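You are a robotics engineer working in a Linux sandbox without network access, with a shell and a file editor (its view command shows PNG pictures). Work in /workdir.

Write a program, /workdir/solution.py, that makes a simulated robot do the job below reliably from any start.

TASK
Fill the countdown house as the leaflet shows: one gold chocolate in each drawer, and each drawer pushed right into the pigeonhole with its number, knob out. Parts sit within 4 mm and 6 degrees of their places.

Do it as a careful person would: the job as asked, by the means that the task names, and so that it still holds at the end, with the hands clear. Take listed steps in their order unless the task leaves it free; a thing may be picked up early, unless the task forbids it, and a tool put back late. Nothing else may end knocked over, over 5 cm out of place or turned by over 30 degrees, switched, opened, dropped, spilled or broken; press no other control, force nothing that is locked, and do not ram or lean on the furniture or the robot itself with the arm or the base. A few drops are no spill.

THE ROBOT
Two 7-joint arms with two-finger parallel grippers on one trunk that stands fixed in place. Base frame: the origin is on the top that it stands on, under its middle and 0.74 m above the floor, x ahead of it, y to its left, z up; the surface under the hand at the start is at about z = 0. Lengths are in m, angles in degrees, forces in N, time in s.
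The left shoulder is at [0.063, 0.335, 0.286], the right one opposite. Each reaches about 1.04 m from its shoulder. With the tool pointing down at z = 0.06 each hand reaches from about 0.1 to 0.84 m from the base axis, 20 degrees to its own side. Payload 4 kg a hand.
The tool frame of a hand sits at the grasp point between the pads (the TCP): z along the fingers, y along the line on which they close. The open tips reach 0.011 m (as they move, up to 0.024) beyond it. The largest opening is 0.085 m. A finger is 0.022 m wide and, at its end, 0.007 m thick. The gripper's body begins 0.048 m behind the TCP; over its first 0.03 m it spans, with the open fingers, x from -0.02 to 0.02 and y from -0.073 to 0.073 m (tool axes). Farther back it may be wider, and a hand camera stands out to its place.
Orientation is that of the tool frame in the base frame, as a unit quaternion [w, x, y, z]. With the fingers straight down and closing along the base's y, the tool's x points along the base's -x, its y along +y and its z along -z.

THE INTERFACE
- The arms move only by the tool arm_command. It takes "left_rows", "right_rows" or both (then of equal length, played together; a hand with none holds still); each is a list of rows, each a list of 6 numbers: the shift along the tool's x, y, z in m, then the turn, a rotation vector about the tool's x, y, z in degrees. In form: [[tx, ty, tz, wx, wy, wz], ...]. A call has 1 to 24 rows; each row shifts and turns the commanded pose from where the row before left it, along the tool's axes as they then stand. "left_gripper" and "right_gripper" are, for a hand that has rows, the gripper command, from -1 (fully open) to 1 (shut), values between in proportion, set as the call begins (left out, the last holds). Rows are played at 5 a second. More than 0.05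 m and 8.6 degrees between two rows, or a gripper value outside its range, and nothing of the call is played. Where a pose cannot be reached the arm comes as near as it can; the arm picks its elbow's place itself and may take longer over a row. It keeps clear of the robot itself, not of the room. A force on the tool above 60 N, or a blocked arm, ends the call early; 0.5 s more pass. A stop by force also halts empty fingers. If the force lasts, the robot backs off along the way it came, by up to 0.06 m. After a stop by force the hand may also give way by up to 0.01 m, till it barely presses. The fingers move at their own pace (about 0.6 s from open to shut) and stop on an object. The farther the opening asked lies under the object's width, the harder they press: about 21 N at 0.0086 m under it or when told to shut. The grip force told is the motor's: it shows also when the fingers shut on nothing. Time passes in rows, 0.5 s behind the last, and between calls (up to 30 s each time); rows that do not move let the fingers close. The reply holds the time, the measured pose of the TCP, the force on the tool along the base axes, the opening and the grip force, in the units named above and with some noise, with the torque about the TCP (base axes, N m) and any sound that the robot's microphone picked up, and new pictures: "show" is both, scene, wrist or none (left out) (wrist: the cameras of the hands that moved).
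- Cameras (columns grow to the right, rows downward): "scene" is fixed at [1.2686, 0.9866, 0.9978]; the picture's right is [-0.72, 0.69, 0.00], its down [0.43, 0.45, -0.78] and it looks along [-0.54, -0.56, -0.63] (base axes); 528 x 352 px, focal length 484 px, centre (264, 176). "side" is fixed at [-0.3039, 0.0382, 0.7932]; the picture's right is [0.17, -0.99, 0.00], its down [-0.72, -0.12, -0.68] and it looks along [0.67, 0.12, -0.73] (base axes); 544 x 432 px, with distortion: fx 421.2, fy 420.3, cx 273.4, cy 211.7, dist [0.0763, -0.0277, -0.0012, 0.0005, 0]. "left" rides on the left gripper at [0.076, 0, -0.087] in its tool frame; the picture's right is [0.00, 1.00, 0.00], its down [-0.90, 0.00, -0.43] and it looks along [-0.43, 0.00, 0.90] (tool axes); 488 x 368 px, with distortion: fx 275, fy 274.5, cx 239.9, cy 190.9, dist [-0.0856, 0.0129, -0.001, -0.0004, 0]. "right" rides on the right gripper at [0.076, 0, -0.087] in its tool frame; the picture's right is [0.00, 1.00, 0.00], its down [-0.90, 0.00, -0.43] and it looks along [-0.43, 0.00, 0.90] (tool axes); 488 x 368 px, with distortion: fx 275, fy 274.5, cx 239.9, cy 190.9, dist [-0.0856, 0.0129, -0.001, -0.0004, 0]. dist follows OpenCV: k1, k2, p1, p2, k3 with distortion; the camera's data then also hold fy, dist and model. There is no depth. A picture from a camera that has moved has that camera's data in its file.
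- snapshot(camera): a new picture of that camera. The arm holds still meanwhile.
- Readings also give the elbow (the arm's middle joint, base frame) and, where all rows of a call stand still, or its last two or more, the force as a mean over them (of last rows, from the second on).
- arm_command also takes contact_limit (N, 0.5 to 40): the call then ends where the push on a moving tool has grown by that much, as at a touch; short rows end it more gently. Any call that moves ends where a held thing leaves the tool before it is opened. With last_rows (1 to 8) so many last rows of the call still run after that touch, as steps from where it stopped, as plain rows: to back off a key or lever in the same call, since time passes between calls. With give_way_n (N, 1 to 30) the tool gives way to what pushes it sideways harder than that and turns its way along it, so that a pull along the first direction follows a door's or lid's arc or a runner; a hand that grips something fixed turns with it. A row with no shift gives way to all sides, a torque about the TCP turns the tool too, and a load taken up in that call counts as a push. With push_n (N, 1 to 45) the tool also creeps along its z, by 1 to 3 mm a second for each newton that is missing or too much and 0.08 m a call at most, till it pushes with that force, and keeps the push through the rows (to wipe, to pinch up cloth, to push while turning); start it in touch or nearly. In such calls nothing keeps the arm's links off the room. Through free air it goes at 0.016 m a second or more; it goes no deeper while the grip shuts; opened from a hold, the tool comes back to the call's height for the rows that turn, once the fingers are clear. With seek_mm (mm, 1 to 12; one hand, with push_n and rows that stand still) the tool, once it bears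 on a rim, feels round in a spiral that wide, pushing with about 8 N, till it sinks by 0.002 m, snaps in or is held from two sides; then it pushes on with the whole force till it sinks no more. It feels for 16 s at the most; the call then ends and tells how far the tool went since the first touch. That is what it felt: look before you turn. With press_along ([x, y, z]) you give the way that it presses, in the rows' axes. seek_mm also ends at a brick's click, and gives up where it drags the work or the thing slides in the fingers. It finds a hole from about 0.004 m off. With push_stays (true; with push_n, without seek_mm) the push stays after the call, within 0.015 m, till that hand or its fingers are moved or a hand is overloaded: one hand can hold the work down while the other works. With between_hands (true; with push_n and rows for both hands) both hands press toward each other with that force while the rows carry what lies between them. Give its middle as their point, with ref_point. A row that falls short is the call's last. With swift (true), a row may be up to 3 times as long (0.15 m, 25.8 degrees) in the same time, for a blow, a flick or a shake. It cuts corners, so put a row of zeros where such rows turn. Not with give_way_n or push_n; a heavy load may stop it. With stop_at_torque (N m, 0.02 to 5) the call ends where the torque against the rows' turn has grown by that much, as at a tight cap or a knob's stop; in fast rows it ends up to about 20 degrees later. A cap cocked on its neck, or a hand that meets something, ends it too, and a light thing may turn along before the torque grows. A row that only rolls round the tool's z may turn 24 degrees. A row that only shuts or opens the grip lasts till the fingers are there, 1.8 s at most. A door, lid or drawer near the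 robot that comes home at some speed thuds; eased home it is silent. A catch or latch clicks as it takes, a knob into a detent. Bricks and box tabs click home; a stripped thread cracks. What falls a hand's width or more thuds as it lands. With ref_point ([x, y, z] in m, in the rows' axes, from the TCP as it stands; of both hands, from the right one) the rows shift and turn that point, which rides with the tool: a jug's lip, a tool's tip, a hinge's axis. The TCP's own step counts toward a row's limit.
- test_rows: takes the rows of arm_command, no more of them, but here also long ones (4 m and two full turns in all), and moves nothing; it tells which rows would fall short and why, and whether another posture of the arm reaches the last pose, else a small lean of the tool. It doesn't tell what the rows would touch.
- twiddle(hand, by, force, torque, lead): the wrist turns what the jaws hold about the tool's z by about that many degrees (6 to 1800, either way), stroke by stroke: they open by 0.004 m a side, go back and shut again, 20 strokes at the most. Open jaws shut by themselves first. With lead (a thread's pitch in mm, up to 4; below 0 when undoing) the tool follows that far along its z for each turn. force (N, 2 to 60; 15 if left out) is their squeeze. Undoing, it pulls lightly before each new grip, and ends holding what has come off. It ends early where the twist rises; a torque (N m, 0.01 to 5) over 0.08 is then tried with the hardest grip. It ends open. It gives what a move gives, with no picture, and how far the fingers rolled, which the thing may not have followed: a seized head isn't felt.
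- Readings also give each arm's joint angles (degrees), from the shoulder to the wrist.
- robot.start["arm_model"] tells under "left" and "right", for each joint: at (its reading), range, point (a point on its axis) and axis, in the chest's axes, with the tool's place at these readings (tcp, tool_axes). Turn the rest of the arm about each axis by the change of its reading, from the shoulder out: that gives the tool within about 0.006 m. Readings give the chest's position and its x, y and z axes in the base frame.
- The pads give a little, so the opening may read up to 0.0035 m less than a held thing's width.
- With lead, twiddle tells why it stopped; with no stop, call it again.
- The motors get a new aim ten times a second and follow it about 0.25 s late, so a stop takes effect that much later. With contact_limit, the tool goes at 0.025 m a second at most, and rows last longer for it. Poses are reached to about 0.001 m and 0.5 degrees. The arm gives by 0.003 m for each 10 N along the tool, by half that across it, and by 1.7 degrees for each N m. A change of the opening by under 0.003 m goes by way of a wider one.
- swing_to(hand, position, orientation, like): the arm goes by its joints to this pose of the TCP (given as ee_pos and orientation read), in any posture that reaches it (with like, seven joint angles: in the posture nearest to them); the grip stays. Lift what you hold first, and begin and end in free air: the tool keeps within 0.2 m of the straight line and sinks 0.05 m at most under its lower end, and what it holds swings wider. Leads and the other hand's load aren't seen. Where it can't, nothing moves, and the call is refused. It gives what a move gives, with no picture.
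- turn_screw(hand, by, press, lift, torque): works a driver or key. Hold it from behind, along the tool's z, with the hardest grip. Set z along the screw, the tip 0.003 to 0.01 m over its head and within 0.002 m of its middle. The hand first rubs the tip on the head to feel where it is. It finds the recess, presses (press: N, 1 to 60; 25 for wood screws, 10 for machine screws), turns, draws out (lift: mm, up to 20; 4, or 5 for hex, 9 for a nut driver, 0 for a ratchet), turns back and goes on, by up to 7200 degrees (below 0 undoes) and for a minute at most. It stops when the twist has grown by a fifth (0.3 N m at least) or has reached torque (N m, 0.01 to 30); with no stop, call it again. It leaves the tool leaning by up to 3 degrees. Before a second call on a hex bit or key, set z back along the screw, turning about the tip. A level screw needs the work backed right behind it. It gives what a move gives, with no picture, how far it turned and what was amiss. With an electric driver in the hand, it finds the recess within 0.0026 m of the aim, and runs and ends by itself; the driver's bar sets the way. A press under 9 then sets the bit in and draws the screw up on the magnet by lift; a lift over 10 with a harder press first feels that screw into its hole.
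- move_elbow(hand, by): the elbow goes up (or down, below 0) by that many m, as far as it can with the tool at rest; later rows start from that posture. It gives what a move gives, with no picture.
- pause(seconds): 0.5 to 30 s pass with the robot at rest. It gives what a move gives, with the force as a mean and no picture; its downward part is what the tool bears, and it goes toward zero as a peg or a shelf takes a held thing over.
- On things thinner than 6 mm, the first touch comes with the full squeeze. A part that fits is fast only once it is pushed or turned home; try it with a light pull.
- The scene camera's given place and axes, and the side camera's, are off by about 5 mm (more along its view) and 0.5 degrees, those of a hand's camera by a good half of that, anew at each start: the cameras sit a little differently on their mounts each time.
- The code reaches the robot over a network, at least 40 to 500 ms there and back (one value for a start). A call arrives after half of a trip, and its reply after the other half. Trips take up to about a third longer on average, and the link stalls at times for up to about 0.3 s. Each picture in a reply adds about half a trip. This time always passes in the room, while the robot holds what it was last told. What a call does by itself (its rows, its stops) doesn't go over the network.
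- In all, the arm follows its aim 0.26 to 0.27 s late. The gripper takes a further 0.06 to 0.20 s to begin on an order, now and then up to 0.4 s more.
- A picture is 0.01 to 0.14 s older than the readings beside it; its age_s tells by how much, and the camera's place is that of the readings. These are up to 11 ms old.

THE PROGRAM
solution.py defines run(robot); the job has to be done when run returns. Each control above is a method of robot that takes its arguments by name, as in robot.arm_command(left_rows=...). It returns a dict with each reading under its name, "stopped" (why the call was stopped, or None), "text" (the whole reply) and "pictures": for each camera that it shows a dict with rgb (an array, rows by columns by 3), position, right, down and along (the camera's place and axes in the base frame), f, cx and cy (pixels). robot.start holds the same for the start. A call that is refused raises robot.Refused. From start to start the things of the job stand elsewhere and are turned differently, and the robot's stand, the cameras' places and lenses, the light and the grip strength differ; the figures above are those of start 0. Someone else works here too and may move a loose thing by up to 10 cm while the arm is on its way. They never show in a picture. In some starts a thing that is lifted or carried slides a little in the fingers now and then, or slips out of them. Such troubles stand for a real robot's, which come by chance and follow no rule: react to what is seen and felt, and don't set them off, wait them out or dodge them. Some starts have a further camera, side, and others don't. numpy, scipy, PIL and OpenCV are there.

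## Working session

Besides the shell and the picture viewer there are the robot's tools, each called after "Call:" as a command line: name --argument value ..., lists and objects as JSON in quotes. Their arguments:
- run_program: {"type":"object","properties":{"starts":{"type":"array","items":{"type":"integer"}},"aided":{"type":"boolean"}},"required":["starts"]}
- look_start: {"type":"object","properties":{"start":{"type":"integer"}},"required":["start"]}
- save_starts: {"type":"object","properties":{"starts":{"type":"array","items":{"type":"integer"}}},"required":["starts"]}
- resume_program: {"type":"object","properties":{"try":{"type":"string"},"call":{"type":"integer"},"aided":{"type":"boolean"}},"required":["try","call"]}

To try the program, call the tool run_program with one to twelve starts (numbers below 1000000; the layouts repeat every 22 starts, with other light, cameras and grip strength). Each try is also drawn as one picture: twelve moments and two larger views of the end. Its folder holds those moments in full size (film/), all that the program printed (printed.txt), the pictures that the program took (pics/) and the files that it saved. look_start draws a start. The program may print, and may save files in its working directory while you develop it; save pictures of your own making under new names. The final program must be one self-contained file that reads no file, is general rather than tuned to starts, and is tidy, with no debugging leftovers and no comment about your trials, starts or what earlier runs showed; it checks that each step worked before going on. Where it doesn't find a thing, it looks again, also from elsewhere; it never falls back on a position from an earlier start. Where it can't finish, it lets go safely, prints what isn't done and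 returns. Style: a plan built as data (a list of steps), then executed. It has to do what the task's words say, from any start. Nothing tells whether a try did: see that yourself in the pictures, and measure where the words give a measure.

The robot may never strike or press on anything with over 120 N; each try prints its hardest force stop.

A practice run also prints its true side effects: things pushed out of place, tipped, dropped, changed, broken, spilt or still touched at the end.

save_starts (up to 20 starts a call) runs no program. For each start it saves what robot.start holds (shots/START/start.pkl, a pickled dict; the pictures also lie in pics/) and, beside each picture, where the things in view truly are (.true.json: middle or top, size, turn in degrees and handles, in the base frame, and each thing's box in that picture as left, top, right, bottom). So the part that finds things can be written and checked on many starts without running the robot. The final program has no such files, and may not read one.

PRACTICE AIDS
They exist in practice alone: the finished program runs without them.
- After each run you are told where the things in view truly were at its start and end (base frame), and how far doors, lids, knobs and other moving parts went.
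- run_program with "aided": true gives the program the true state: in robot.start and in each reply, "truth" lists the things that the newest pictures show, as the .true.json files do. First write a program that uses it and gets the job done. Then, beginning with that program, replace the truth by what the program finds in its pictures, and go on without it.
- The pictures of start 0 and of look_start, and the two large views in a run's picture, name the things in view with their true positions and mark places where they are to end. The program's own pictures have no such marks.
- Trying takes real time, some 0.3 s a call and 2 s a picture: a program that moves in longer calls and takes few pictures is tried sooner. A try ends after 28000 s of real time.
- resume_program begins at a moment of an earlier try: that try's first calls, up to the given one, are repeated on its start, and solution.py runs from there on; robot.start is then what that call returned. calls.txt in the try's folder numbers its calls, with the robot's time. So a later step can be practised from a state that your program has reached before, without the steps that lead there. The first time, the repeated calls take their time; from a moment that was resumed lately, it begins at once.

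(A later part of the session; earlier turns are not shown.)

View /workdir/dev/b.png

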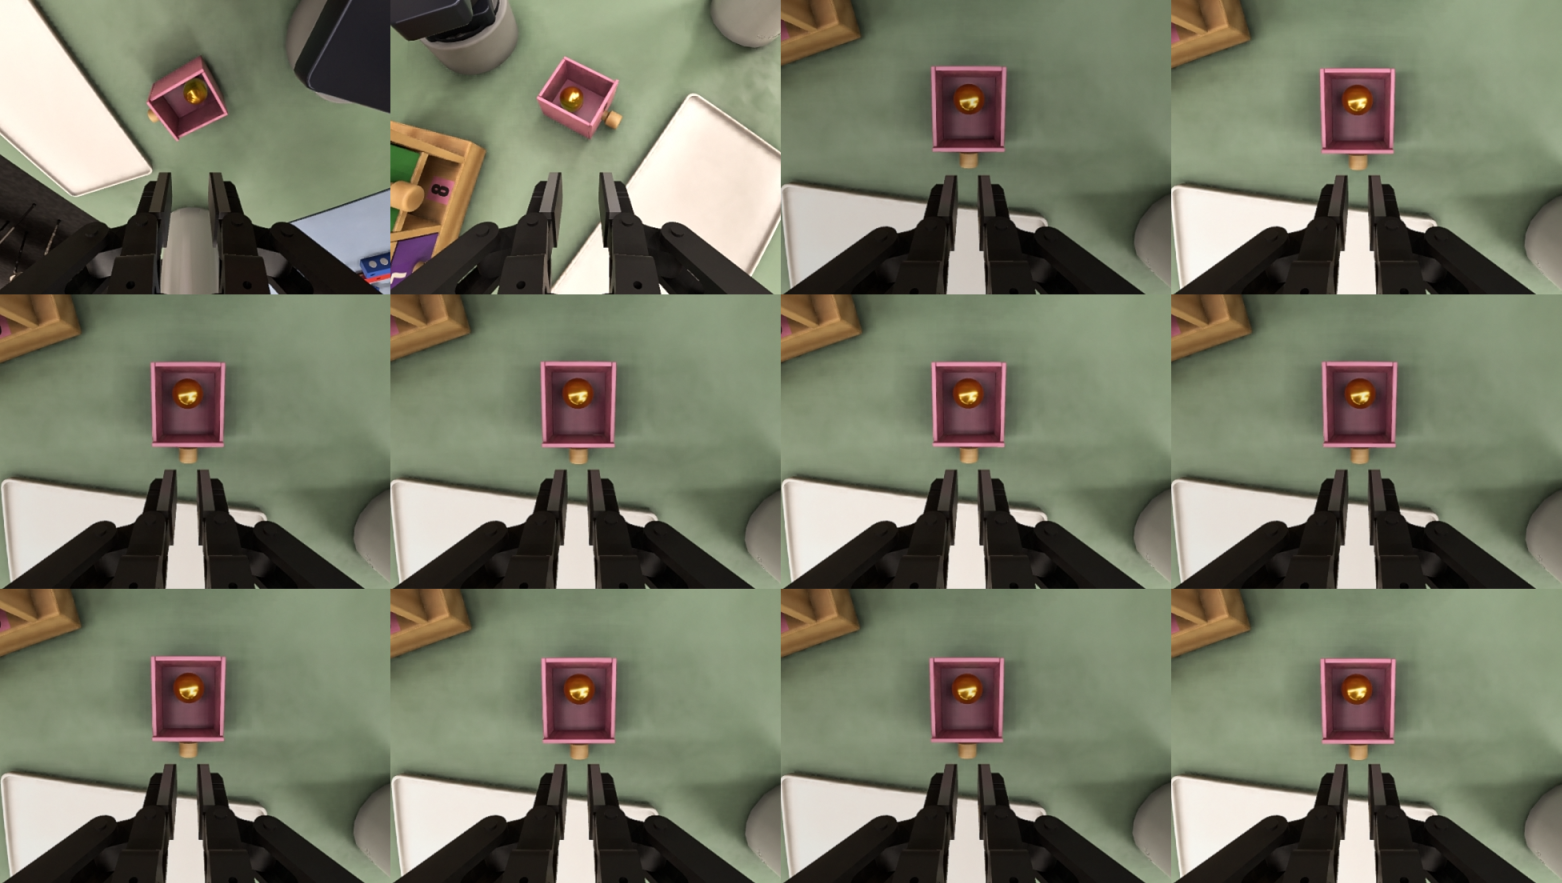

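```bash
cd /workdir; cat src/p7_plans.py
```

```text
# ---------------------------------------------------------------- carrying things

@dataclass
class Grip:
    """A hold on a thing: the tool's pose in the thing's frame, and the opening there."""

    tool: np.ndarray
    width: float
    play: float             # how much wider the fingers come
    squeeze: float          # how much narrower they are told to shut
    slack: float            # how much wider they draw back
    cost: float = 0.0

    @classmethod
    def at(cls, tips, attitude, width, *rest):
        return cls(shift(*tips) @ attitude @ shift(z=-fingertip(width)), width, *rest)

    def approach(self, pose):
        """The tool's poses on its way to a thing: to look, close by, and round it."""
        grasp = pose @ self.tool
        hover = grasp @ shift(z=-0.062)
        return [raised(hover, max(0, 0.092 - hover[2, 3])), grasp @ shift(z=-0.028), grasp]


@dataclass
class Carry:
    """How a hand takes a thing to a goal. `ending` leads from a pose for a look to that goal."""

    hand: Hand
    name: str
    grip: Grip
    ending: list
    height: float = 0.0
    aside: tuple = (0, 0, 0)        # how it is drawn away from what it stands against
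    detour: tuple = (0, 0, 0)
    posture: np.ndarray = None
    start: np.ndarray = None

    def way(self, start):
        lifted, lead = shift(*self.aside) @ raised(start, self.height), self.ending[0]
        over = raised(lead, self.height - shape_of(self.name).lowest(lead))
        return [lifted, shift(*self.detour) @ blend(lifted, over, 0.5), over, lead]

    @property
    def kind(self):
        return self.name, self.hand.side, tuple(self.grip.tool.round(1).flat)


# Heights of a carry, and detours away from the house's front.
CARRY_WAYS = [(0.02, 0), (0.02, 0.06), (0.02, -0.05), (0.02, 0.12), (0.036, 0), (0.036, 0.07),
              (0.056, 0), (0.056, 0.08), (0.056, -0.06), (0.056, 0.16), (0.1, 0), (0.1, 0.16),
              (0.16, 0), (0.28, 0)]
# Holds on the knob for sliding a drawer in: the camera's side, the hand's tilt, its roll round the
# knob, and how many millimetres the drawer still stands out where the hand would meet the house.
SLIDES = [(90, tilt, roll, out) for roll in (0, 12, -12, 20, -20)
          for tilt, out in ((55, 0), (47, 0), (41, 12), (35, 20))]
STRAINED_SLIDES = [(270, -25, 0, 10), (270, -20, 0, 20), (270, -17, 0, 26)]
TIPPING = 22                # millimetres out of its pigeonhole from which a drawer may droop
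# How far the hand leans, away from its camera and toward it, when it sets a tipped thing down.
RIGHTING_TILTS = [(-25, 55), (-15, 40), (0, 15)]
TOPPLING = 40               # the tilt from which a thing surely falls back upright
FILL_TILTS = (0, 14, -14, 26, -26)
PATIENCE = 200              # seconds of computing for one plan
ASTRIDE = 12 * MM           # the opening for a touch on a chocolate's dome
PROUD = 2.1 * MM            # how much higher the fingers then stop on a tipped one
HOOK = 14                   # the lean at which those fingers draw it along without riding over it
RELEASE = 13.5 * MM         # how high above a drawer's floor the fingertips let a chocolate go


def at_knob(azimuth, tilt, roll, reach, sink):
    """Fingertips that end so far before the drawer and so far under the knob's axis."""
    slant, axis = np.radians(abs(tilt)), shift(z=15 * MM) @ turn(y=roll)
    tips = np.array([0, -reach - 11 * np.cos(slant), 11 * np.sin(slant) - sink]) * MM
    return apply(axis, tips), turn(y=roll) @ pointing(azimuth, tilt)


def knob_grip(azimuth, tilt, roll):
    tips, attitude = at_knob(azimuth, tilt, roll, 1, 10 - abs(roll) / 6)
    return Grip.at(tips, attitude, KNOB_WIDTH, (20 - abs(roll) / 2) * MM, 0.014, 0.008)


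def knob_push(azimuth, tilt, roll):
    """Shut fingers with their leading edge on the end of the knob."""
    tips, attitude = at_knob(azimuth, tilt, roll, 18, 4 + 19 * np.sin(np.radians(abs(tilt))))
    return Grip.at(tips, attitude, 0.0, 0.0, 0.0, 0.0)


def drawer_grips():
    """Holds from above: across the drawer, along it, or on one of its walls."""
    holds = [((0, y, 20), 90, DRAWER_WIDTH, abs(y - 28) / 10) for y in (28, 18, 39)]
    holds += [((0, 28.5, 26), 0, DRAWER_LENGTH, 1.5), ((0, 55.5, 25), 0, 0.003, 5)]
    holds += [((x, 28.5, 25), 90, 0.003, 4) for x in (-23.5, 23.5)]
    for (tips, azimuth, width, cost), flip, tilt in itertools.product(
            holds, (0, 180), (0, 18, -18, 33, -33)):
        yield Grip.at(np.multiply(tips, MM), pointing(azimuth + flip, tilt), width, 0.011, 0.009,
                      0.008, cost + abs(tilt) / 15)


def chocolate_grip(attitude, tips=(0, 0, 7 * MM)):
    """A light hold: a firm one would crack the chocolate."""
    return Grip.at(tips, attitude, 0.0227, 0.017, 0.0032, 0.0)


def dome_grip(offset, side, lean):
    """Fingertips astride a chocolate that lies so far from its place, and leaning toward that place."""
    room = INSIDE - 14 * MM - np.abs(offset[:2])
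    axis = room.argmax()
    width, azimuth = np.clip(2 * room[axis], 0, ASTRIDE), side + 90 * (axis == 0)
    limits = INSIDE - 12 * MM
    limits[axis] -= 2 * MM + width / 2
    tips = np.r_[np.clip(offset[:2], -limits, limits), CHOCOLATE.height_at(width)]
    across = pointing(azimuth)[:3, 0]
    tilt = lean * np.copysign(1, -across @ offset)
    if tilt:
        tips += (2 * np.sign(tilt) * across + UP) * MM
    return Grip.at(tips, pointing(azimuth, tilt), width, 0, 0, 0)


def righting_grips(name):
    """Holds from all round on a tipped thing, each with the hand's azimuth and tilt that go with it."""
    every_way = range(-165, 181, 15)
    if name not in COLOURS:
        for azimuth, tilt, past in itertools.product((90, 270), every_way, (3 * MM, MM)):
            attitude = pointing(azimuth, tilt)
            yield chocolate_grip(attitude, UP * 7 * MM + attitude[:3, 2] * past), azimuth, tilt
        return
    holds = [(shift(*DRAWER.middle), 90, every_way, DRAWER_WIDTH),
             (shift(*DRAWER.middle), 0, every_way, DRAWER_LENGTH)]
    holds += [(nudge((0, 37, 18.5, 0, side, 0)), 90, range(-30, 61, 15), DRAWER_HEIGHT) for side in (90, -90)]
    for frame, azimuth, tilts, width in holds:
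        for flip, tilt in itertools.product((0, 180), tilts):
            tool = frame @ pointing(azimuth + flip, tilt) @ shift(z=-fingertip(width))
            grips = [Grip(tool @ shift(z=-short * MM), width, 0.013, 0.009, 0.013, short / 10)
                     for short in (2, 8, 13)]
            for grip in [grip for grip in grips
                         if fingers(width + 0.006).at(grip.tool).gap(DRAWER.blocks) > 0.002][:2]:
                yield grip, azimuth + flip, tilt


def descent(goal, grip, high):
    """The way down to a goal, from a pose where the camera sees it past the fingers."""
    back = -unit((goal @ grip.tool)[:3, 0] * (1, 1, 0)) * 0.055
    return [shift(*back) @ raised(goal, high), raised(goal, high), goal]


class Planner(Station):
    """Chooses hands, holds and ways, by trying them out on the models."""

    def __init__(self, robot):
        super().__init__(robot)
        self.strained, self.failures, self.deadline = False, Counter(), np.inf

    def planned(self, plan, trouble):
        """What `plan` gives with the plain holds and ample joint margins, or else with any."""
        for self.strained, *margins in zip((False, True), JOINT_MARGINS, LINK_MARGINS):
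            self.deadline = time.process_time() + PATIENCE / 2
            for hand in self.hands:
                hand.arm.margin, hand.arm.clearance = margins
            with suppress(TimeoutError):
                if (result := plan()) is not None:
                    return result
        raise Impasse(trouble)

    @staticmethod
    def serves(hand, pose, grip, room):
        """Whether a hand can hold a thing at this pose at all."""
        return (Leg([pose @ grip.tool], grip.width, room, 0.5 * MM).gap() >= 0
                and next(hand.arm.postures(pose @ grip.tool), None) is not None)

    def rehearse(self, carry, start=None):
        """The carry with a way and a posture that do for all of it, or None."""
        if time.process_time() > self.deadline:
            raise TimeoutError
        hand, grip, blocks = carry.hand, carry.grip, shape_of(carry.name).blocks
        start = self.world.poses[carry.name] if start is None else start
        room, load = self.room(hand, carry.name), blocks.at(inverse(grip.tool))
        if not all(self.serves(hand, pose, grip, room) for pose in (start, carry.ending[-1])):
            return None
        approach, retreat = grip.approach(start), grip.approach(carry.ending[-1])[::-1]
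        taking = [Leg([hand.arm.aloft(approach[0]), approach[0]], grip.width + grip.play, room, 0.008),
                  Leg(approach, grip.width + grip.play, room)]
        leaving = [Leg([pose @ grip.tool for pose in carry.ending], grip.width, room, 0),
                   Leg(retreat + [hand.arm.aloft(retreat[-1])], grip.width + grip.slack, room, 0)]
        if any(leg.gap() < 0 for leg in taking[::-1] + leaving):
            return None
        house, lying = self.world.poses["house"], blocks.at(start)
        against = lying.gap(SHAPES["house"].blocks.at(house)) < 0.008
        aside = against * 0.02 * unit((start - house)[:3, 3] * (1, 1, 0))
        for height, detour in CARRY_WAYS:
            carry = replace(carry, height=height, aside=aside, detour=-detour * house[:3, 1])
            beyond = shift(*-0.12 * house[:3, 1]) @ carry.way(start)[1]
            if detour > 0 and not self.strained and not self.world.over_table(beyond):
                continue
            way = [pose @ grip.tool for pose in carry.way(start)]
            margin = min(lying.gap(room), 0.5 * MM) - MM
            moving = [Leg([approach[-1], way[0]], grip.width, room, margin, load),
                      Leg(way, grip.width, room + TABLE, 0.007, load)]
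            if all(leg.gap() >= 0 for leg in moving):
                carry.posture = self.posture_through(hand, taking + moving + leaving, room)
                return None if carry.posture is None else carry
        return None

    def first(self, carries, start=None):
        """The first of these carries that works near the table and hasn't kept failing, or else any."""
        others = []
        for carry in filter(None, (self.rehearse(carry, start) for carry in carries)):
            if carry.height <= 0.1 and self.failures[carry.kind] < 2:
                return carry
            others.append(carry)
        return min(others, key=lambda carry: self.failures[carry.kind], default=None)

    def busy_first(self):
        return sorted(self.hands, key=lambda hand: hand is not self.busy)

    def slides(self, colour):
        hole = self.world.hole(colour)
        return [Carry(hand, colour, knob_grip(azimuth, tilt, roll),
                      [in_hole(hole, 68, 3.5), in_hole(hole, out, 1.5)])
                for azimuth, tilt, roll, out in SLIDES + self.strained * STRAINED_SLIDES
                for hand in self.hands_for(hole[:3, 3])]

    def first_touch(self, choices, spared):
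        """The first (hand, hold, way) that works, with a posture if the hand has to swing there."""
        for hand, grip, way in choices:
            room = self.room(hand, spared)
            if (apart(hand.pose, way[0])[0] < 0.1
                    and Leg([hand.pose] + way, grip.width, room, -MM).gap() >= 0
                    and hand.arm.follow([hand.pose] + way, hand.posture, room)):
                return hand, grip, way, None
            leg = Leg([hand.arm.aloft(way[0])] + way, grip.width, room, -MM)
            if leg.gap() >= 0 and (posture := self.posture_through(hand, [leg], room)) is not None:
                return hand, grip, way, posture
        return None

    def plan_push(self, colour):
        hole, out = self.world.hole(colour), self.world.housed[colour]
        places = [in_hole(hole, out + 25, 25), in_hole(hole, out + 10, -5 * (out > TIPPING)), hole]
        grips = [knob_push(*hold) for *hold, _ in SLIDES + STRAINED_SLIDES]
        return self.first_touch(
            ((hand, grip, [place @ grip.tool for place in places]) for hand in self.busy_first()
             for grip in sorted(grips, key=lambda grip: apart(hole @ grip.tool, hand.pose)[1])), colour)

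    def plan_centring(self, colour):
        """Fingertips on the dome of a chocolate in its drawer, as far apart as the walls allow."""
        place, offset = self.world.poses[colour] @ CHOCOLATE_PLACE, self.world.off_centre(colour)
        best, choices = (0 if self.world.suspect(colour) else HOOK), []
        for lean, hand in itertools.product(sorted(FILL_TILTS, key=lambda lean: lean != best),
                                            self.busy_first()):
            grips = [dome_grip(offset, side, lean) for side in (0, 180)]
            choices += [(hand, grip, [pose @ grip.tool for pose in descent(place, grip, 0.042)])
                        for grip in sorted(grips, key=lambda grip: apart(place @ grip.tool, hand.pose)[1])]
        return self.first_touch(choices, colour)

    def plan_emptying(self, colour):
        """A way for the fingers into the middle of a drawer, out again, and down to a bare place."""
        place, choices = self.world.poses[colour] @ CHOCOLATE_PLACE, []
        for tilt, spot, hand, side in itertools.product(
                FILL_TILTS[:3], self.bare_places("chocolate", place[:3, 3]), self.busy_first(), (0, 180)):
            grip = replace(chocolate_grip(pointing(side, tilt), UP * 11 * MM), squeeze=0.0047)
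            goal = shift(*spot - place[:3, 3]) @ place
            way = descent(place, grip, 0.05) + [raised(place, 0.05), raised(goal, 0.053), goal]
            choices.append((hand, grip, [pose @ grip.tool for pose in way]))
        return self.first_touch(choices, colour)

    def plan_fill(self, colour, drawer):
        world, ways = self.world, []
        place, walls = shift(*(drawer @ CHOCOLATE_PLACE)[:3, 3]), DRAWER.blocks.at(drawer)
        with world.supposing(colour, drawer):
            for hand, tilt, side in itertools.product(self.hands, FILL_TILTS, (0, 180)):
                grip = chocolate_grip(pointing(yaw_of(drawer) + side, tilt))
                goal = next(goal for goal in (raised(place, RELEASE + up * MM) for up in range(-7, 40))
                            if fingers(grip.width).at(goal @ grip.tool).gap(walls) > 0.8 * MM)
                ending = descent(goal, grip, 0.054 - goal[2, 3])
                if self.serves(hand, ending[-1], grip, self.room(hand)):
                    ways.append((hand, tilt, yaw_of(drawer) + side, ending))

            def cost(choice):
                name, spin, (hand, tilt, _, _) = choice
                return (abs(tilt) / 4 + abs(spin) / 40 + 8 * apart(world.poses[name], drawer)[0]
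                        + 2 * (hand is not self.busy))

            choices = itertools.product(world.good_chocolates(), (0, 40, -40, 80, -80, 120, -120), ways)
            return self.first(Carry(hand, name, chocolate_grip(pointing(azimuth - spin, tilt)),
                                    [pose @ turn(z=spin) for pose in ending])
                              for name, spin, (hand, tilt, azimuth, ending) in sorted(choices, key=cost))

    def effort(self, colour, pose, slides):
        """How far and high things must be carried to fill a drawer that stands so and slide it in."""
        world, slide = self.world, self.first(slides, pose)
        if slide:
            effort = apart(pose, world.hole(colour))[0] + 3 * slide.height
        else:
            effort = 1.5 if self.strained and not world.centred(colour) else np.inf
        if effort == np.inf or world.centred(colour):
            return effort
        if colour in world.filled:
            with world.supposing(colour, pose):
                return effort + (self.plan_centring(colour) is None)
        fill = self.plan_fill(colour, pose)
        return effort + 3 * fill.height if fill else np.inf

    def spots(self, name):
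        """Bare places in front of the house, the handiest for a drawer first."""
        house, hole = self.world.poses["house"], pigeonhole(name) if name in COLOURS else np.eye(4)
        spots = itertools.product(np.arange(-0.3, 0.31, 0.03), np.arange(-0.17, -0.38, -0.02),
                                  (0, 35, -35, 70, -70))
        others = self.world.solids(name)
        for spot in sorted(spots, key=lambda spot: np.hypot(spot[0] - hole[0, 3], spot[1] + 0.2)
                           + abs(spot[2]) * MM):
            pose = house @ on_table(*spot)
            if (self.world.is_bare(grid(range(-35, 36, 10), range(-35, 76, 10), (0,), pose))
                    and DRAWER.blocks.at(pose).gap(others) > 0.025):
                yield pose

    def bare_places(self, name, near):
        """A few bare places, well apart, the nearest to a point first."""
        places = []
        for place in sorted((apply(spot, DRAWER.middle) * (1, 1, 0) for spot in self.spots(name)),
                            key=lambda place: np.linalg.norm(place - near)):
            if len(places) < 5 and all(np.linalg.norm(place - other) > 0.08 for other in places):
                places.append(place)
        return places

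    def plan_staging(self, colour, fetched):
        """A carry that takes a drawer to where the rest takes less effort; False if it may stay."""
        start = self.world.poses[colour]
        slides = [carry for carry in self.slides(colour) if all(
            self.serves(carry.hand, pose, carry.grip, self.room(carry.hand, colour))
            for pose in carry.ending)]
        effort = self.effort(colour, start, slides)
        if effort < (0.9 if fetched else 0.42):
            return False
        hole = self.world.hole(colour)
        goals = (pose for pose in itertools.islice(self.spots(colour), 200)
                 if apart(pose, hole)[0] < effort - 0.27
                 and self.effort(colour, pose, slides) < effort - 0.15)
        goal = None
        if effort < np.inf:
            self.deadline = min(self.deadline, time.process_time() + PATIENCE / 5)
        with suppress(TimeoutError):
            for goal in itertools.islice(goals, 4):
                if carry := self.plan_fetch(colour, goal):
                    return carry
        if effort < np.inf:
            return False
        if goal is not None:
            return self.plan_hop(colour, goal)
        return self.plan_freeing(self.hindrances(colour)) if self.strained else None

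    def hindrances(self, colour):
        """The chocolates that may be what keeps a drawer from being filled or slid in."""
        world = self.world
        places = world.poses[colour], in_hole(world.hole(colour), 60)
        return [name for name in world.chocolates() if colour not in world.filled
                or any(apart(world.poses[name], place)[0] < 0.13 for place in places)]

    def plan_freeing(self, names):
        """A carry that takes a chocolate, as it lies, out of a tight corner to a bare place."""
        places = [pose[:3, 3] for pose in itertools.islice(self.spots("chocolate"), 0, 120, 30)]

        def carries():
            for tilt, place, spin, name, azimuth, hand in itertools.product(
                    (0, 20, -20, 36, -36), places, (0, 70, -70), names, range(0, 360, 30), self.hands):
                start = self.world.poses[name]
                if np.linalg.norm(place - start[:3, 3]) > 0.05:
                    lying = CHOCOLATE.resting(inverse(levelled(start, CHOCOLATE.middle)) @ start)
                    goal = shift(*place) @ turn(z=spin) @ lying
                    grip = chocolate_grip(pointing(azimuth, tilt), UP * (7 + abs(tilt) / 12) * MM)
                    yield Carry(hand, name, replace(grip, tool=inverse(lying) @ grip.tool),
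                                [raised(goal, 0.02), goal])

        return self.first(carries())

    def plan_hop(self, colour, goal):
        """A carry that takes a drawer part of the way to a goal, for a new hold there."""
        start = self.world.poses[colour]
        nearer = [pose for pose in self.spots(colour) if apart(pose, goal)[0] < apart(start, goal)[0] - 0.1]
        nearer.sort(key=lambda pose: np.dot(apart(pose, start), (1, 0.002)))
        return next(filter(None, (self.plan_fetch(colour, pose) for pose in nearer[:24:3])), None)

    def plan_fetch(self, colour, goal):
        start, others = self.world.poses[colour], self.world.solids(colour)

        def cost(grip):
            gap = Leg(grip.approach(start)[1:], grip.width + grip.play, others).gap()
            return grip.cost + max(0, 0.005 - gap) / MM

        def ending(grip):
            low = descent(goal, grip, 0.02)
            return low if DRAWER.blocks.at(low).gap(others) > 0.01 else descent(goal, grip, 0.056)

        return self.first(Carry(hand, colour, grip, ending(grip))
                          for grip in sorted(drawer_grips(), key=cost)
                          for hand in self.hands_for(start[:3, 3]))

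    def plan_righting(self, name):
        """A carry that sets a tipped thing upright, or nearly so, or else where it has more room."""
        shape, start, others = shape_of(name), self.world.poses[name], self.world.solids(name)
        middle, choices = apply(start, shape.middle), []
        places, rooms = self.bare_places(name, middle), {hand: self.room(hand, name) for hand in self.hands}
        for (grip, azimuth, tilt), hand in itertools.product(righting_grips(name), self.hands):
            grasp = start @ grip.tool
            if tilt_of(-grasp[:3, 2]) > 60 or not self.serves(hand, start, grip, rooms[hand]):
                continue
            gap = Leg(grip.approach(start), grip.width + grip.play, rooms[hand]).gap()
            for lean in {np.clip(tilt, *limits) for limits in RIGHTING_TILTS} if gap >= 0 else ():
                rest = shape.resting(pointing(azimuth, lean) @ inverse(grip.tool))
                tips = fingers(grip.width).at(rest @ grip.tool).corners()[..., 2].min()
                rest = raised(rest, max(0, 2 * MM - tips))
                left = tilt_of(rest[:3, 2])
                cost = (grip.cost + max(0, 0.004 - gap) / MM + left / 20 + 5 * (left > TOPPLING)
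                        + (abs(lean) + tilt_of(-grasp[:3, 2])) / 40)
                choices += [(cost + np.dot(apart(grasp, goal @ grip.tool), (6, 0.012)), hand, grip, goal)
                            for place in places for goal in all_round(place, shape.middle, 45, rest)]
        carry = self.first(Carry(hand, name, grip, [raised(goal, 0.02), goal])
                           for _, hand, grip, goal in sorted(choices, key=lambda choice: choice[0])
                           if shape.blocks.at(goal).gap(others) > 0.012)
        return carry if carry or name in COLOURS else self.plan_freeing([name])
```

```bash
cd /workdir; cat src/p8_job.py src/p9_run.py
```

```text
# ---------------------------------------------------------------- the steps

SEARCH_PLACES = [(0.35, 0.0), (0.6, -0.25), (0.6, 0.2), (0.2, 0.2), (0.35, -0.4), (0.4, 0.4)]
FLUSH = 2                   # millimetres that a drawer may stand out
ROUGHLY = 5                 # millimetres by which a picture may misjudge that


class Handling(Planner):
    """Finding things, taking them up and letting them go."""

    attempt = None          # the carry that the present step has begun
    carries = 0             # how often a thing has been taken up

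    def look_round(self):
        for camera in self.robot.start["pictures"]:
            if camera not in HANDS:
                self.world.observe(View(self.robot.snapshot(camera=camera)["pictures"][camera]),
                                   self.robot_blocks())

    def sweep(self, *first):
        """Pictures of the table from one place after another."""
        for aside, place in itertools.product((0, 60), list(first) + SEARCH_PLACES):
            if view := self.look_at(np.r_[place[:2], 0], aside=aside):
                yield view

    def seek(self, what, found):
        if not found() and not any(found() for _ in self.sweep()):
            raise Impasse(f"{what} can't be found")

    def locate(self, name):
        poses, blur = self.world.poses, self.world.blur
        if name in poses and blur[name] > 3 * MM:
            self.look_at(poses[name][:3, 3])
        self.seek(name, lambda: name in poses)

    def examine(self, colour):
        """Find a drawer that may have fallen, and see from several sides how it lies."""
        world = self.world
        world.forget(colour)
        for view in self.sweep(*[world.lost[colour]] if colour in world.lost else ()):
            for place in world.glimpses(view, colour)[:2]:
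                views = self.look_about(place)
                level = [world.poses[colour]] if colour in world.poses else []
                hiders = world.solids(colour) + self.robot_blocks(*self.hands)
                pose = find_fallen(views, colour, place, hiders, level)
                _log('examined', colour, len(views), len(level), pose is not None and (tilt_of(pose[:3, 2]), apply(pose, (0, .0195, .0205)) * 1000), [(t['centre'], t['tilt']) for t in _T if t['name'].startswith(colour)])
                if pose is not None:
                    world.poses[colour], world.blur[colour] = pose, 1.2 * MM
                if colour in world.poses:
                    return world.fallen.discard(colour)
        raise Impasse(f"the {colour} drawer can't be found")

    def examine_chocolate(self, name):
        """See from several sides how a chocolate lies."""
        world, last = self.world, self.world.poses[name]
        views = self.look_about(apply(last, CHOCOLATE.middle))
        last = world.poses.get(name, last)
        hiders = world.solids(*world.chocolates()) + self.robot_blocks(*self.hands)
        pose = find_tipped(views, last, hiders) if views else last
        _log('examined', name, len(views), 0, pose is not None and (tilt_of(pose[:3, 2]), apply(pose, (0, 0, .0105)) * 1000), [(t['centre'], t['tilt']) for t in _T if 'choc' in t['name'] and np.linalg.norm(t['centre'] - last[:3, 3]) < .03])
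        if pose is None:
            world.forget(name)
            raise Setback(f"{name} isn't seen where it was")
        world.poses[name], world.blur[name] = pose, 1.2 * MM
        world.fallen.discard(name)

    def sight_house(self, view):
        """The house as a close picture shows it."""
        world, shape = self.world, SHAPES["house"]
        known, hiders = world.poses.get("house"), view.hiders + world.solids("house")
        if known is not None:
            front = known @ shift(0, HOUSE_FRONT * MM, HOLE_FLOORS[0] * MM)
            guesses = [known] + [best_move(view, shape, known, step * MM, 4, hiders, plane)[1]
                                 for step in (1, 2) for plane in (front, front @ turn(x=90))]
            find = max((Find(view, shape, refine([view], shape, known, hiders, SNUG, front, guess), hiders)
                        for guess in guesses), key=lambda find: find.merit)
            _log('house', _six(known, find.pose), find.support, find.share, find.paint)
            if find.support > 0.55:
                level = levelled(find.pose, np.array([0, HOUSE_FRONT, HOLE_FLOORS[0]]) * MM)
                if find.support > 0.8 and apart(known, level)[0] > 2.5 * MM:
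                    world.poses["house"] = level
                return find.pose
            world.blur["house"] = np.inf
        raise Setback("the house is no longer where it was")

    def sight_closely(self, hand, name):
        """Look at a thing that the hand is about to grip; how far it is from where it was thought."""
        world, last = self.world, self.world.poses[name]
        world.blur[name] = max(world.blur[name], MM)
        view = self.look(hand)
        if name in world.poses and not Find(view, shape_of(name), world.poses[name],
                                            view.hiders + world.solids(name)).holds(0.45, 0.3):
            world.blur[name] = np.inf
            if name not in COLOURS:
                world.forget(name)
            raise Setback(f"{name} isn't seen where it was")
        distance, angle = apart(last, world.poses[name])
        if distance > 0.02 or angle > (10 if name in COLOURS else 25):
            raise Setback(f"{name} is no longer where it was")
        return distance

    def pace(self, name):
        """The stride to carry a thing at: short where a chocolate could slide about in it."""
        return 0.012 if name in self.world.filled else 0.025

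    def take(self, carry):
        """Go to a thing, look, grip it and carry it to the pose for the look at its goal."""
        hand, name, grip, world = carry.hand, carry.name, carry.grip, self.world
        self.attempt, opening = carry, grip.width + grip.play
        checked = name in world.filled, world.centred(name)
        self.swing(hand, hand.arm.aloft(grip.approach(world.poses[name])[0]), carry.posture)
        for _ in range(3):
            hand.move(grip.approach(world.poses[name])[0], opening=opening)
            if self.sight_closely(hand, name) < 0.004:
                break
        if checked != (name in world.filled, world.centred(name)):
            raise Setback(f"the {name} drawer's contents aren't as they were")
        carry.start = world.poses[name]
        _, near, grasp = grip.approach(carry.start)
        if Leg([hand.pose, near, grasp], opening, self.room(hand, name), 0.5 * MM).gap() < 0:
            raise Setback(f"the fingers have no room at {name}")
        hand.move(near, grasp, touch=4)
        hand.grip(grip.width - grip.squeeze)
        if not hand.holds(grip):
            hand.grip(opening)
            raise Setback(f"the grip on {name} failed")
        world.forget(name)
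        hand.carry, hand.trail, self.carries = carry, [], self.carries + 1
        hand.move(*[pose @ grip.tool for pose in carry.way(carry.start)], stride=self.pace(name))

    def reach_out(self, hand, grip, way, posture):
        """Bring an empty hand to the first pose of a way, and look."""
        if posture is not None:
            self.swing(hand, hand.arm.aloft(way[0]), posture)
        hand.move(way[0], opening=max(grip.width, MM))
        return self.look(hand)

    def look_past(self, carry, tool):
        """Look with a thing in the hand, and make sure that it still is there."""
        hand = carry.hand
        load = shape_of(carry.name).blocks.at(hand.pose @ inverse(tool)).grown(0.007)
        view = self.look(hand, carry.name, load)
        if not hand.holds(carry.grip):
            raise Setback(f"{carry.name} has left the fingers")
        return view

    def held(self, carry, tool):
        """Look at the thing in the hand; the tool's pose in its frame, and the view."""
        hand, shape = carry.hand, shape_of(carry.name)
        view = self.look_past(carry, tool)
        expected = hand.pose @ inverse(tool)
        if Sighting(view, shape, expected, 1.5).share < 0.25:
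            return tool, view
        find = find_held(view, shape, expected, hand.pose)
        _log('held', _six(expected, find.pose), find.support, find.share, find.paint)
        distance, angle = apart(find.pose @ carry.grip.tool, hand.pose)
        if find.support < 0.6 or distance > 9 * MM or angle > 12:
            raise Setback(f"{carry.name} has slid in the fingers")
        return inverse(find.pose) @ hand.pose, view

    def need_room(self, carry, tool, poses, load=NOTHING):
        """Make sure that the hand, holding the thing as it now does, gets through these poses."""
        way = [pose @ tool for pose in poses]
        if Leg(way, carry.grip.width, self.room(carry.hand), -1.5 * MM, load).gap() < 0:
            raise Setback(f"there is no room to set {carry.name} down")

    def leave(self, hand):
        """Let go, draw back and look."""
        grip, hand.carry = hand.carry.grip, None
        hand.grip(grip.width + max(grip.slack, 0.008))
        hand.move(*grip.approach(hand.pose @ inverse(grip.tool))[1::-1], stride=0.02)
        return self.look(hand)

    def leave_inside(self, hand, grip, lead):
        """Let go within a drawer: open up to its walls, narrow the fingers to get out, and look."""
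        hand.carry = None
        for _ in range(4):
            hand.grip(grip.width + 0.004)
            hand.move(raised(hand.pose, 0.002))
            hand.grip(grip.width)
            if hand.squeeze < 0.5:
                break
        hand.move(raised(hand.pose, 0.045), lead, stride=0.015)
        self.look(hand)

    def set_down(self, carry):
        """Take a thing to another place on the table."""
        hand, tool, goal = carry.hand, carry.grip.tool, carry.ending[-1]
        self.take(carry)
        self.look_past(carry, tool)
        self.need_room(carry, tool, carry.ending, shape_of(carry.name).blocks.at(inverse(tool)).grown(0.005))
        hand.move(*[pose @ tool for pose in carry.ending[:-1] + [raised(goal, 0.01)]], stride=0.012)
        hand.glide([raised(goal, -0.002) @ tool], 0.002, touch=2)
        if carry.name in COLOURS and upright(goal):
            self.world.note(carry.name, levelled(goal), 2 * MM)
        self.leave(hand)

    def put_back(self, hand):
        """Take a held thing back along the way that it came."""
        carry, (grasp, *way) = hand.carry, hand.trail
        hand.glide([pose for pose in way[::-1] if apart(pose, grasp)[0] > 0.015], self.pace(carry.name))
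        hand.glide([grasp], 0.004, touch=2)
        if hand.holds(carry.grip):
            self.world.note(carry.name, carry.start, 2 * MM)
            self.leave(hand)

    def troubles(self, name):
        return sum(count for kind, count in self.failures.items() if kind[0] == name)

    def recover(self):
        """Put back what a hand still holds, draw the hands clear and see how things stand."""
        world = self.world
        world.staged.clear()
        if self.attempt:
            name = self.attempt.name
            self.failures[self.attempt.kind] += 1
            if name not in COLOURS or self.troubles(name) % 2 == 0 or not upright(
                    world.poses.get(name, np.eye(4))):
                world.fallen.add(name)
        for hand in self.hands:
            if hand.carry and hand.holds(hand.carry.grip):
                self.put_back(hand)
            lost, hand.carry = hand.carry, None
            if lost:
                world.note_fall(lost.name, hand.pose[:3, 3])
            self.rise(hand)
            if lost:
                self.look_at(world.lost[lost.name], 0.33)
            elif hand is self.busy:
                self.look(hand)


class Job(Handling):
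    """Each step is a method that acts and checks, or raises Setback, and one that tells if it's done."""

    def __init__(self, robot):
        super().__init__(robot)
        self.fetched, self.surveyed, self.inspected = set(), False, False
        self.lost_motion = MM       # by how much a chocolate falls behind the fingers that draw it

    def survey(self):
        world = self.world
        for hand in self.hands:
            self.park(hand)
        self.look_round()
        self.seek("the house or the leaflet", lambda: {"house", "leaflet"} <= set(world.poses))
        self.choose_parks()
        for hand in self.hands[::-1]:
            if hand.mount is None:
                self.calibrate(hand)
        self.locate("house")
        for name in COLOURS:
            if name not in world.housed:
                with suppress(Setback):
                    self.locate(name)
        self.surveyed = True

    def is_surveyed(self):
        return self.surveyed and "house" in self.world.poses and self.world.blur["house"] < np.inf

    def stand_up(self, name):
        world = self.world
        carry = self.planned(lambda: self.plan_righting(name), f"no hand can set {name} upright")
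        _log('righting', name, tilt_of(world.poses[name][:3, 2]), tilt_of(carry.ending[-1][:3, 2]), carry.grip.width, carry.height)
        self.set_down(carry)
        world.note_fall(name, apply(carry.ending[-1], shape_of(name).middle))
        self.look_at(world.lost[name], 0.24)

    def find_drawer(self, colour):
        if colour in self.world.fallen or colour not in self.world.poses:
            self.examine(colour)
        if not upright(self.world.poses[colour]):
            self.stand_up(colour)

    def has_drawer(self, colour):
        world = self.world
        return colour in world.housed or (
            colour in world.poses and upright(world.poses[colour]) and colour not in world.fallen)

    def find_chocolate(self, colour):
        world = self.world
        if not world.chocolates():
            self.look_at(world.poses[colour][:3, 3], 0.28)
            self.seek("a chocolate", lambda: colour in world.filled or world.chocolates())
        if not self.has_chocolate(colour):
            name = min(world.chocolates(), key=lambda name: (self.troubles(name), name not in world.fallen))
            (self.examine_chocolate if name in world.fallen else self.stand_up)(name)

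    def has_chocolate(self, colour):
        return colour in self.world.filled or bool(self.world.good_chocolates())

    def bring(self, colour):
        """See that a drawer stands with room to work at it, and if need be nearer the house."""
        carry = self.planned(lambda: self.plan_staging(colour, colour in self.fetched),
                             f"the {colour} drawer can't be fetched")
        if carry:
            self.set_down(carry)
            self.fetched.add(carry.name)
        else:
            self.world.staged[colour] = self.world.poses[colour]

    def is_handy(self, colour):
        world = self.world
        return colour in world.housed or (colour in world.poses and colour in world.staged and np.less(
            apart(world.poses[colour], world.staged[colour]), (0.01, 8)).all())

    def fill(self, colour):
        world, drawer = self.world, self.world.poses[colour]
        carry = self.planned(lambda: self.plan_fill(colour, drawer),
                             f"no chocolate can be brought to the {colour} drawer")
        hand, grip = carry.hand, carry.grip
        self.take(carry)
        tool, _ = self.held(carry, grip.tool)
        tool = raised(tool, (grip.tool - tool)[2, 3])
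        if not self.is_handy(colour) or colour in world.filled:
            raise Setback(f"the {colour} drawer isn't as it was")
        lead, above, low = [world.poses[colour] @ inverse(drawer) @ pose for pose in carry.ending]
        self.need_room(carry, tool, [above, low])
        hand.move(above @ tool)
        hand.move(raised(above, -0.005) @ tool)
        hand.glide([low @ tool], 0.004, touch=2)
        _log('release', _six(world.poses[colour] @ CHOCOLATE_PLACE, hand.pose @ inverse(tool)))
        if hand.holds(grip) and apart(hand.pose, low @ tool)[0] > 0.01:
            raise Setback(f"the fingers met the rim of the {colour} drawer")
        world.mishap |= not hand.holds(grip)
        self.leave_inside(hand, grip, lead @ tool)
        _log('filled', colour in world.filled and world.off_centre(colour) * 1000)
        if colour not in world.filled:
            raise Setback(f"no chocolate is seen in the {colour} drawer")

    def is_filled(self, colour):
        return colour in self.world.filled

    def centre(self, colour):
        """Press lightly on the chocolate's dome and draw it to the middle of its drawer."""
        world, offset = self.world, self.world.off_centre(colour)
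        hand, grip, way, posture = self.planned(lambda: self.plan_centring(colour),
                                                f"no hand can reach into the {colour} drawer")
        self.reach_out(hand, grip, way, posture)
        if (not self.is_handy(colour) or not self.is_filled(colour) or self.is_centred(colour)
                or np.linalg.norm(world.off_centre(colour) - offset) > 2 * MM):
            return
        place, offset = world.poses[colour] @ CHOCOLATE_PLACE, world.off_centre(colour)
        dome = place @ grip.tool
        hand.move(raised(dome, 0.042))
        hand.move(raised(dome, 0.025))
        hand.glide([raised(dome, -3 * MM)], 0.002, touch=2)
        high = (hand.pose - dome)[2, 3]
        _log('pinch', high * 1000, grip.width * 1000, offset * 1000, _true_offset(colour))
        probing = world.suspect(colour)
        if probing and grip.width > 0.8 * ASTRIDE:
            world.tipped[colour] = world.tipped.get(colour) or high > PROUD
        drawn = np.linalg.norm(offset) > CENTRED / 2 and high < 10 * MM
        if drawn:
            hand.glide([hand.pose], press=2)
            drag = -offset - unit(offset) * self.lost_motion
            hand.glide([shift(*place[:3, :3] @ drag) @ hand.pose], 0.002, press=2)
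        world.filled[colour].doubt = np.inf
        hand.move(raised(hand.pose, 0.045), way[0], stride=0.015)
        self.look(hand)
        if drawn and not probing:
            self.lost_motion = np.clip(self.lost_motion + world.off_centre(colour) @ unit(offset), 0, 4 * MM)
        _log('centred', self.lost_motion * 1000, colour in world.filled and world.off_centre(colour) * 1000, _true_offset(colour))

    def take_out(self, colour):
        """Pinch a tipped chocolate out of its drawer, from the middle, and lay it on the table."""
        world, known = self.world, self.world.poses[colour]
        if np.linalg.norm(world.off_centre(colour)) > 5 * MM:
            return self.centre(colour)
        hand, grip, way, posture = self.planned(lambda: self.plan_emptying(colour),
                                                f"no hand can empty the {colour} drawer")
        self.reach_out(hand, grip, way, posture)
        if not self.is_handy(colour):
            return
        lead, above, low = [world.poses[colour] @ inverse(known) @ pose for pose in way[:3]]
        hand.move(above, opening=0.019)
        hand.move(raised(above, -0.005))
        hand.glide([raised(low, 0.012)], 0.003, touch=2)
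        for _ in range(4):
            hand.grip(0.028)        # against the walls, which sets the drawer square
            hand.grip(grip.width + MM)
            hand.glide([raised(hand.pose, (low - hand.pose)[2, 3])], 0.002, touch=3)
            _log('sunk', (hand.pose - low)[2, 3] * 1000, _true_offset(colour))
            if (hand.pose - low)[2, 3] < 2 * MM:
                break
            hand.move(raised(hand.pose, MM))
            hand.grip(0.016)        # nudges the chocolate toward the middle
        hand.grip(grip.width - grip.squeeze)
        _log('pinched', (hand.pose - low)[2, 3] * 1000, hand.opening * 1000, hand.squeeze)
        world.forget_contents(colour)
        hand.glide([above], 0.008)
        if not hand.holds(grip):
            hand.move(lead)
            self.look(hand)
            raise Setback(f"the chocolate has stayed in the {colour} drawer")
        over, down = way[-2:]
        hand.carry = Carry(hand, "chocolate", grip, [], start=down @ inverse(grip.tool))
        hand.trail = [down, over]
        hand.move(over, raised(down, 0.01), stride=0.02)
        hand.glide([raised(down, -0.004)], 0.002, touch=2)
        self.leave(hand)

    def is_untipped(self, colour):
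        return not self.world.tipped.get(colour)

    def is_centred(self, colour):
        return self.world.centred(colour)

    def check_contents(self, colour, view, drawer):
        """Make sure that the chocolate has kept its place in a drawer that is being carried."""
        world, contents = self.world, Contents(view, drawer)
        _log('contents', contents.full, contents.share, (contents.pose - CHOCOLATE_PLACE)[:2, 3] * 1000)
        if contents.empty:
            world.forget_contents(colour)
            raise Setback(f"the {colour} drawer is empty")
        if contents.full and world.centred(colour) and apart(contents.pose, CHOCOLATE_PLACE)[0] > SHIFTED:
            world.filled[colour] = contents
            raise Setback(f"the chocolate has slid in the {colour} drawer")

    def line_up(self, carry, tool, view):
        """Bring a held drawer squarely before its pigeonhole; that hole's pose, and the hold."""
        for _ in range(3):
            self.check_contents(carry.name, view, carry.hand.pose @ inverse(tool))
            hole = self.sight_house(view) @ pigeonhole(carry.name)
            _log('lined', _six(hole, carry.hand.pose @ inverse(tool)))
            self.need_room(carry, tool, carry.ending)
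            distance, angle = apart(carry.hand.pose, in_hole(hole, 64, 3.5) @ tool)
            if distance < 1.2 * MM and angle < 0.6:
                break
            carry.hand.move(in_hole(hole, 64, 3.5) @ tool)
            tool, view = self.held(carry, tool)
        return hole, tool

    def slide_in(self, colour):
        world = self.world
        carry = self.planned(lambda: self.first(self.slides(colour)),
                             f"the {colour} drawer can't be taken to its pigeonhole")
        hand = carry.hand
        last = protrusion(world.hole(colour), carry.ending[-1])
        self.take(carry)
        tool, view = self.held(carry, carry.grip.tool)
        for aside in (0, MM, -MM):
            hole, tool = self.line_up(carry, tool, view)
            for out, up, stride in ((50, 3.5, 3), (30, 2.5, 5), (last + 6, 1.5, 5),
                                    (last if last > 1 else -6, 1.5, 2)):
                aim = in_hole(hole, out, up) @ shift(aside) @ tool
                if stopped := hand.glide([aim], stride * MM, touch=3):
                    break
            out = protrusion(hole, hand.pose @ inverse(tool))
            _log('depth', _six(hole, hand.pose @ inverse(tool)))
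            if out < 29 or not hand.holds(carry.grip):
                break
            hand.move(in_hole(hole, 64, 3.5) @ tool, stride=0.01)
            tool, view = self.held(carry, tool)
        else:
            raise Setback(f"the {colour} drawer catches in its pigeonhole")
        slipped = not hand.holds(carry.grip)
        world.housed[colour] = out if stopped and not slipped else max(out, FLUSH + 1)
        if not self.gauge(colour, self.leave(hand)) and slipped:
            world.note_fall(colour, hole[:3, 3])
            raise Setback(f"the {colour} drawer has left the fingers")

    def is_housed(self, colour):
        return colour in self.world.housed

    def gauge(self, colour, view):
        """Whether a picture shows a drawer in the house; at another depth than was felt, it needs a push."""
        out = find_protrusion(view, colour, self.sight_house(view), view.hiders)
        _log('gauge', colour, out)
        if out is not None and abs(out - max(self.world.housed[colour], 0)) > ROUGHLY:
            self.world.housed[colour] = max(out, FLUSH + 1)
        return out is not None

    def push_home(self, colour):
        hand, grip, way, posture = self.planned(lambda: self.plan_push(colour),
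                                                f"no hand can push the {colour} drawer home")
        known = self.world.hole(colour)
        hole = self.sight_house(self.reach_out(hand, grip, way, posture)) @ pigeonhole(colour)
        hand.move(hole @ inverse(known) @ way[1])
        stopped = (hand.glide([in_hole(hole, 5) @ grip.tool], 0.004, touch=4)
                   or hand.glide([in_hole(hole, -8) @ grip.tool], 0.002, touch=3))
        _log('pushed', _six(hole, hand.pose @ inverse(grip.tool)))
        out = protrusion(hole, hand.pose @ inverse(grip.tool))
        if stopped and out > -ROUGHLY:      # deeper than that, the fingers have missed the knob
            self.world.housed[colour] = max(out, 0)
        hand.move(*way[1::-1])
        if not self.gauge(colour, self.look(hand)) and out <= -ROUGHLY:
            self.world.note_fall(colour, hole[:3, 3])
        if not self.is_flush(colour):
            raise Setback(f"the {colour} drawer still stands out")

    def is_flush(self, colour):
        return self.world.housed.get(colour, np.inf) <= FLUSH

    def inspect(self):
        """Look at the house from the front, in case a drawer has been drawn out again."""
        house = self.world.poses["house"]
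        target = apply(house, np.array([0, HOUSE_FRONT, HOLE_FLOORS[0]]) * MM)
        for hand in self.busy_first():
            if view := self.visit(hand, (looking(target, yaw_of(house) + 90 + angle, tilt, 0.3)
                                         for tilt in (50, 35, 65) for angle in (0, 25, -25, 50, -50))):
                for colour in self.world.housed:
                    self.gauge(colour, view)
                self.inspected = True
                return
        raise Setback("no hand can look at the front of the house")

    def is_inspected(self):
        return self.inspected


# ---------------------------------------------------------------- the plan

@dataclass(frozen=True)
class Step:
    aim: str
    act: Callable
    done: Callable
    tries: int = 8
    vital: bool = True      # whether the later steps for its subject depend on it
    subject: tuple = ()


DRAWER_STEPS = [
    Step("find the {} drawer and have it upright", Job.find_drawer, Job.has_drawer, tries=16),
    Step("find an upright chocolate for the {} drawer", Job.find_chocolate, Job.has_chocolate,
         tries=20),
    Step("have the {} drawer at hand", Job.bring, Job.is_handy, tries=24),
    Step("put a chocolate into the {} drawer", Job.fill, Job.is_filled, tries=12),
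    Step("have no tipped chocolate in the {} drawer", Job.take_out, Job.is_untipped, vital=False),
    Step("have the chocolate upright in the middle of the {} drawer", Job.centre, Job.is_centred,
         tries=12, vital=False),
    Step("slide the {} drawer into its pigeonhole", Job.slide_in, Job.is_housed),
    Step("push the {} drawer right in", Job.push_home, Job.is_flush),
]
PLAN = [Step("find the things and calibrate the cameras", Job.survey, Job.is_surveyed)]
PLAN += [replace(step, aim=step.aim.format(colour), subject=(colour,))
         for colour in COLOURS for step in DRAWER_STEPS]
PLAN += [Step("look the house over", Job.inspect, Job.is_inspected, tries=2, vital=False)]


def run(robot):
    """Work at the first step that isn't done and has tries left; drawers at an impasse come last."""
    job, tries, impasses = Job(robot), Counter(), Counter()

    def open_steps():
        return [step for step in PLAN if not step.done(job, *step.subject)]

    def next_step():
        blocked, stuck = set(), {step.subject for (step, _), count in impasses.items() if count >= 2}
        for step in sorted(open_steps(), key=lambda step: (step is PLAN[-1], step.subject in stuck)):
            if (tries[step] < step.tries and impasses[step, job.carries] < 2
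                    and not blocked & {(), step.subject}):
                return step
            if step.vital:
                blocked.add(step.subject)
        return None

    for step in iter(next_step, None):
        tries[step] += 1
        job.attempt = None
        try:
            _log('STEP', step.aim)
            step.act(job, *step.subject)
        except Setback as setback:
            print(f"Setback in the step to {step.aim}: {setback}")
            _log('SETBACK', setback)
            impasses[step, job.carries] += isinstance(setback, Impasse)
            with suppress(Setback):
                job.recover()
    for hand in job.hands:
        with suppress(Setback):
            job.park(hand)
    for step in open_steps():
        print(f"Not done: {step.aim}")
```

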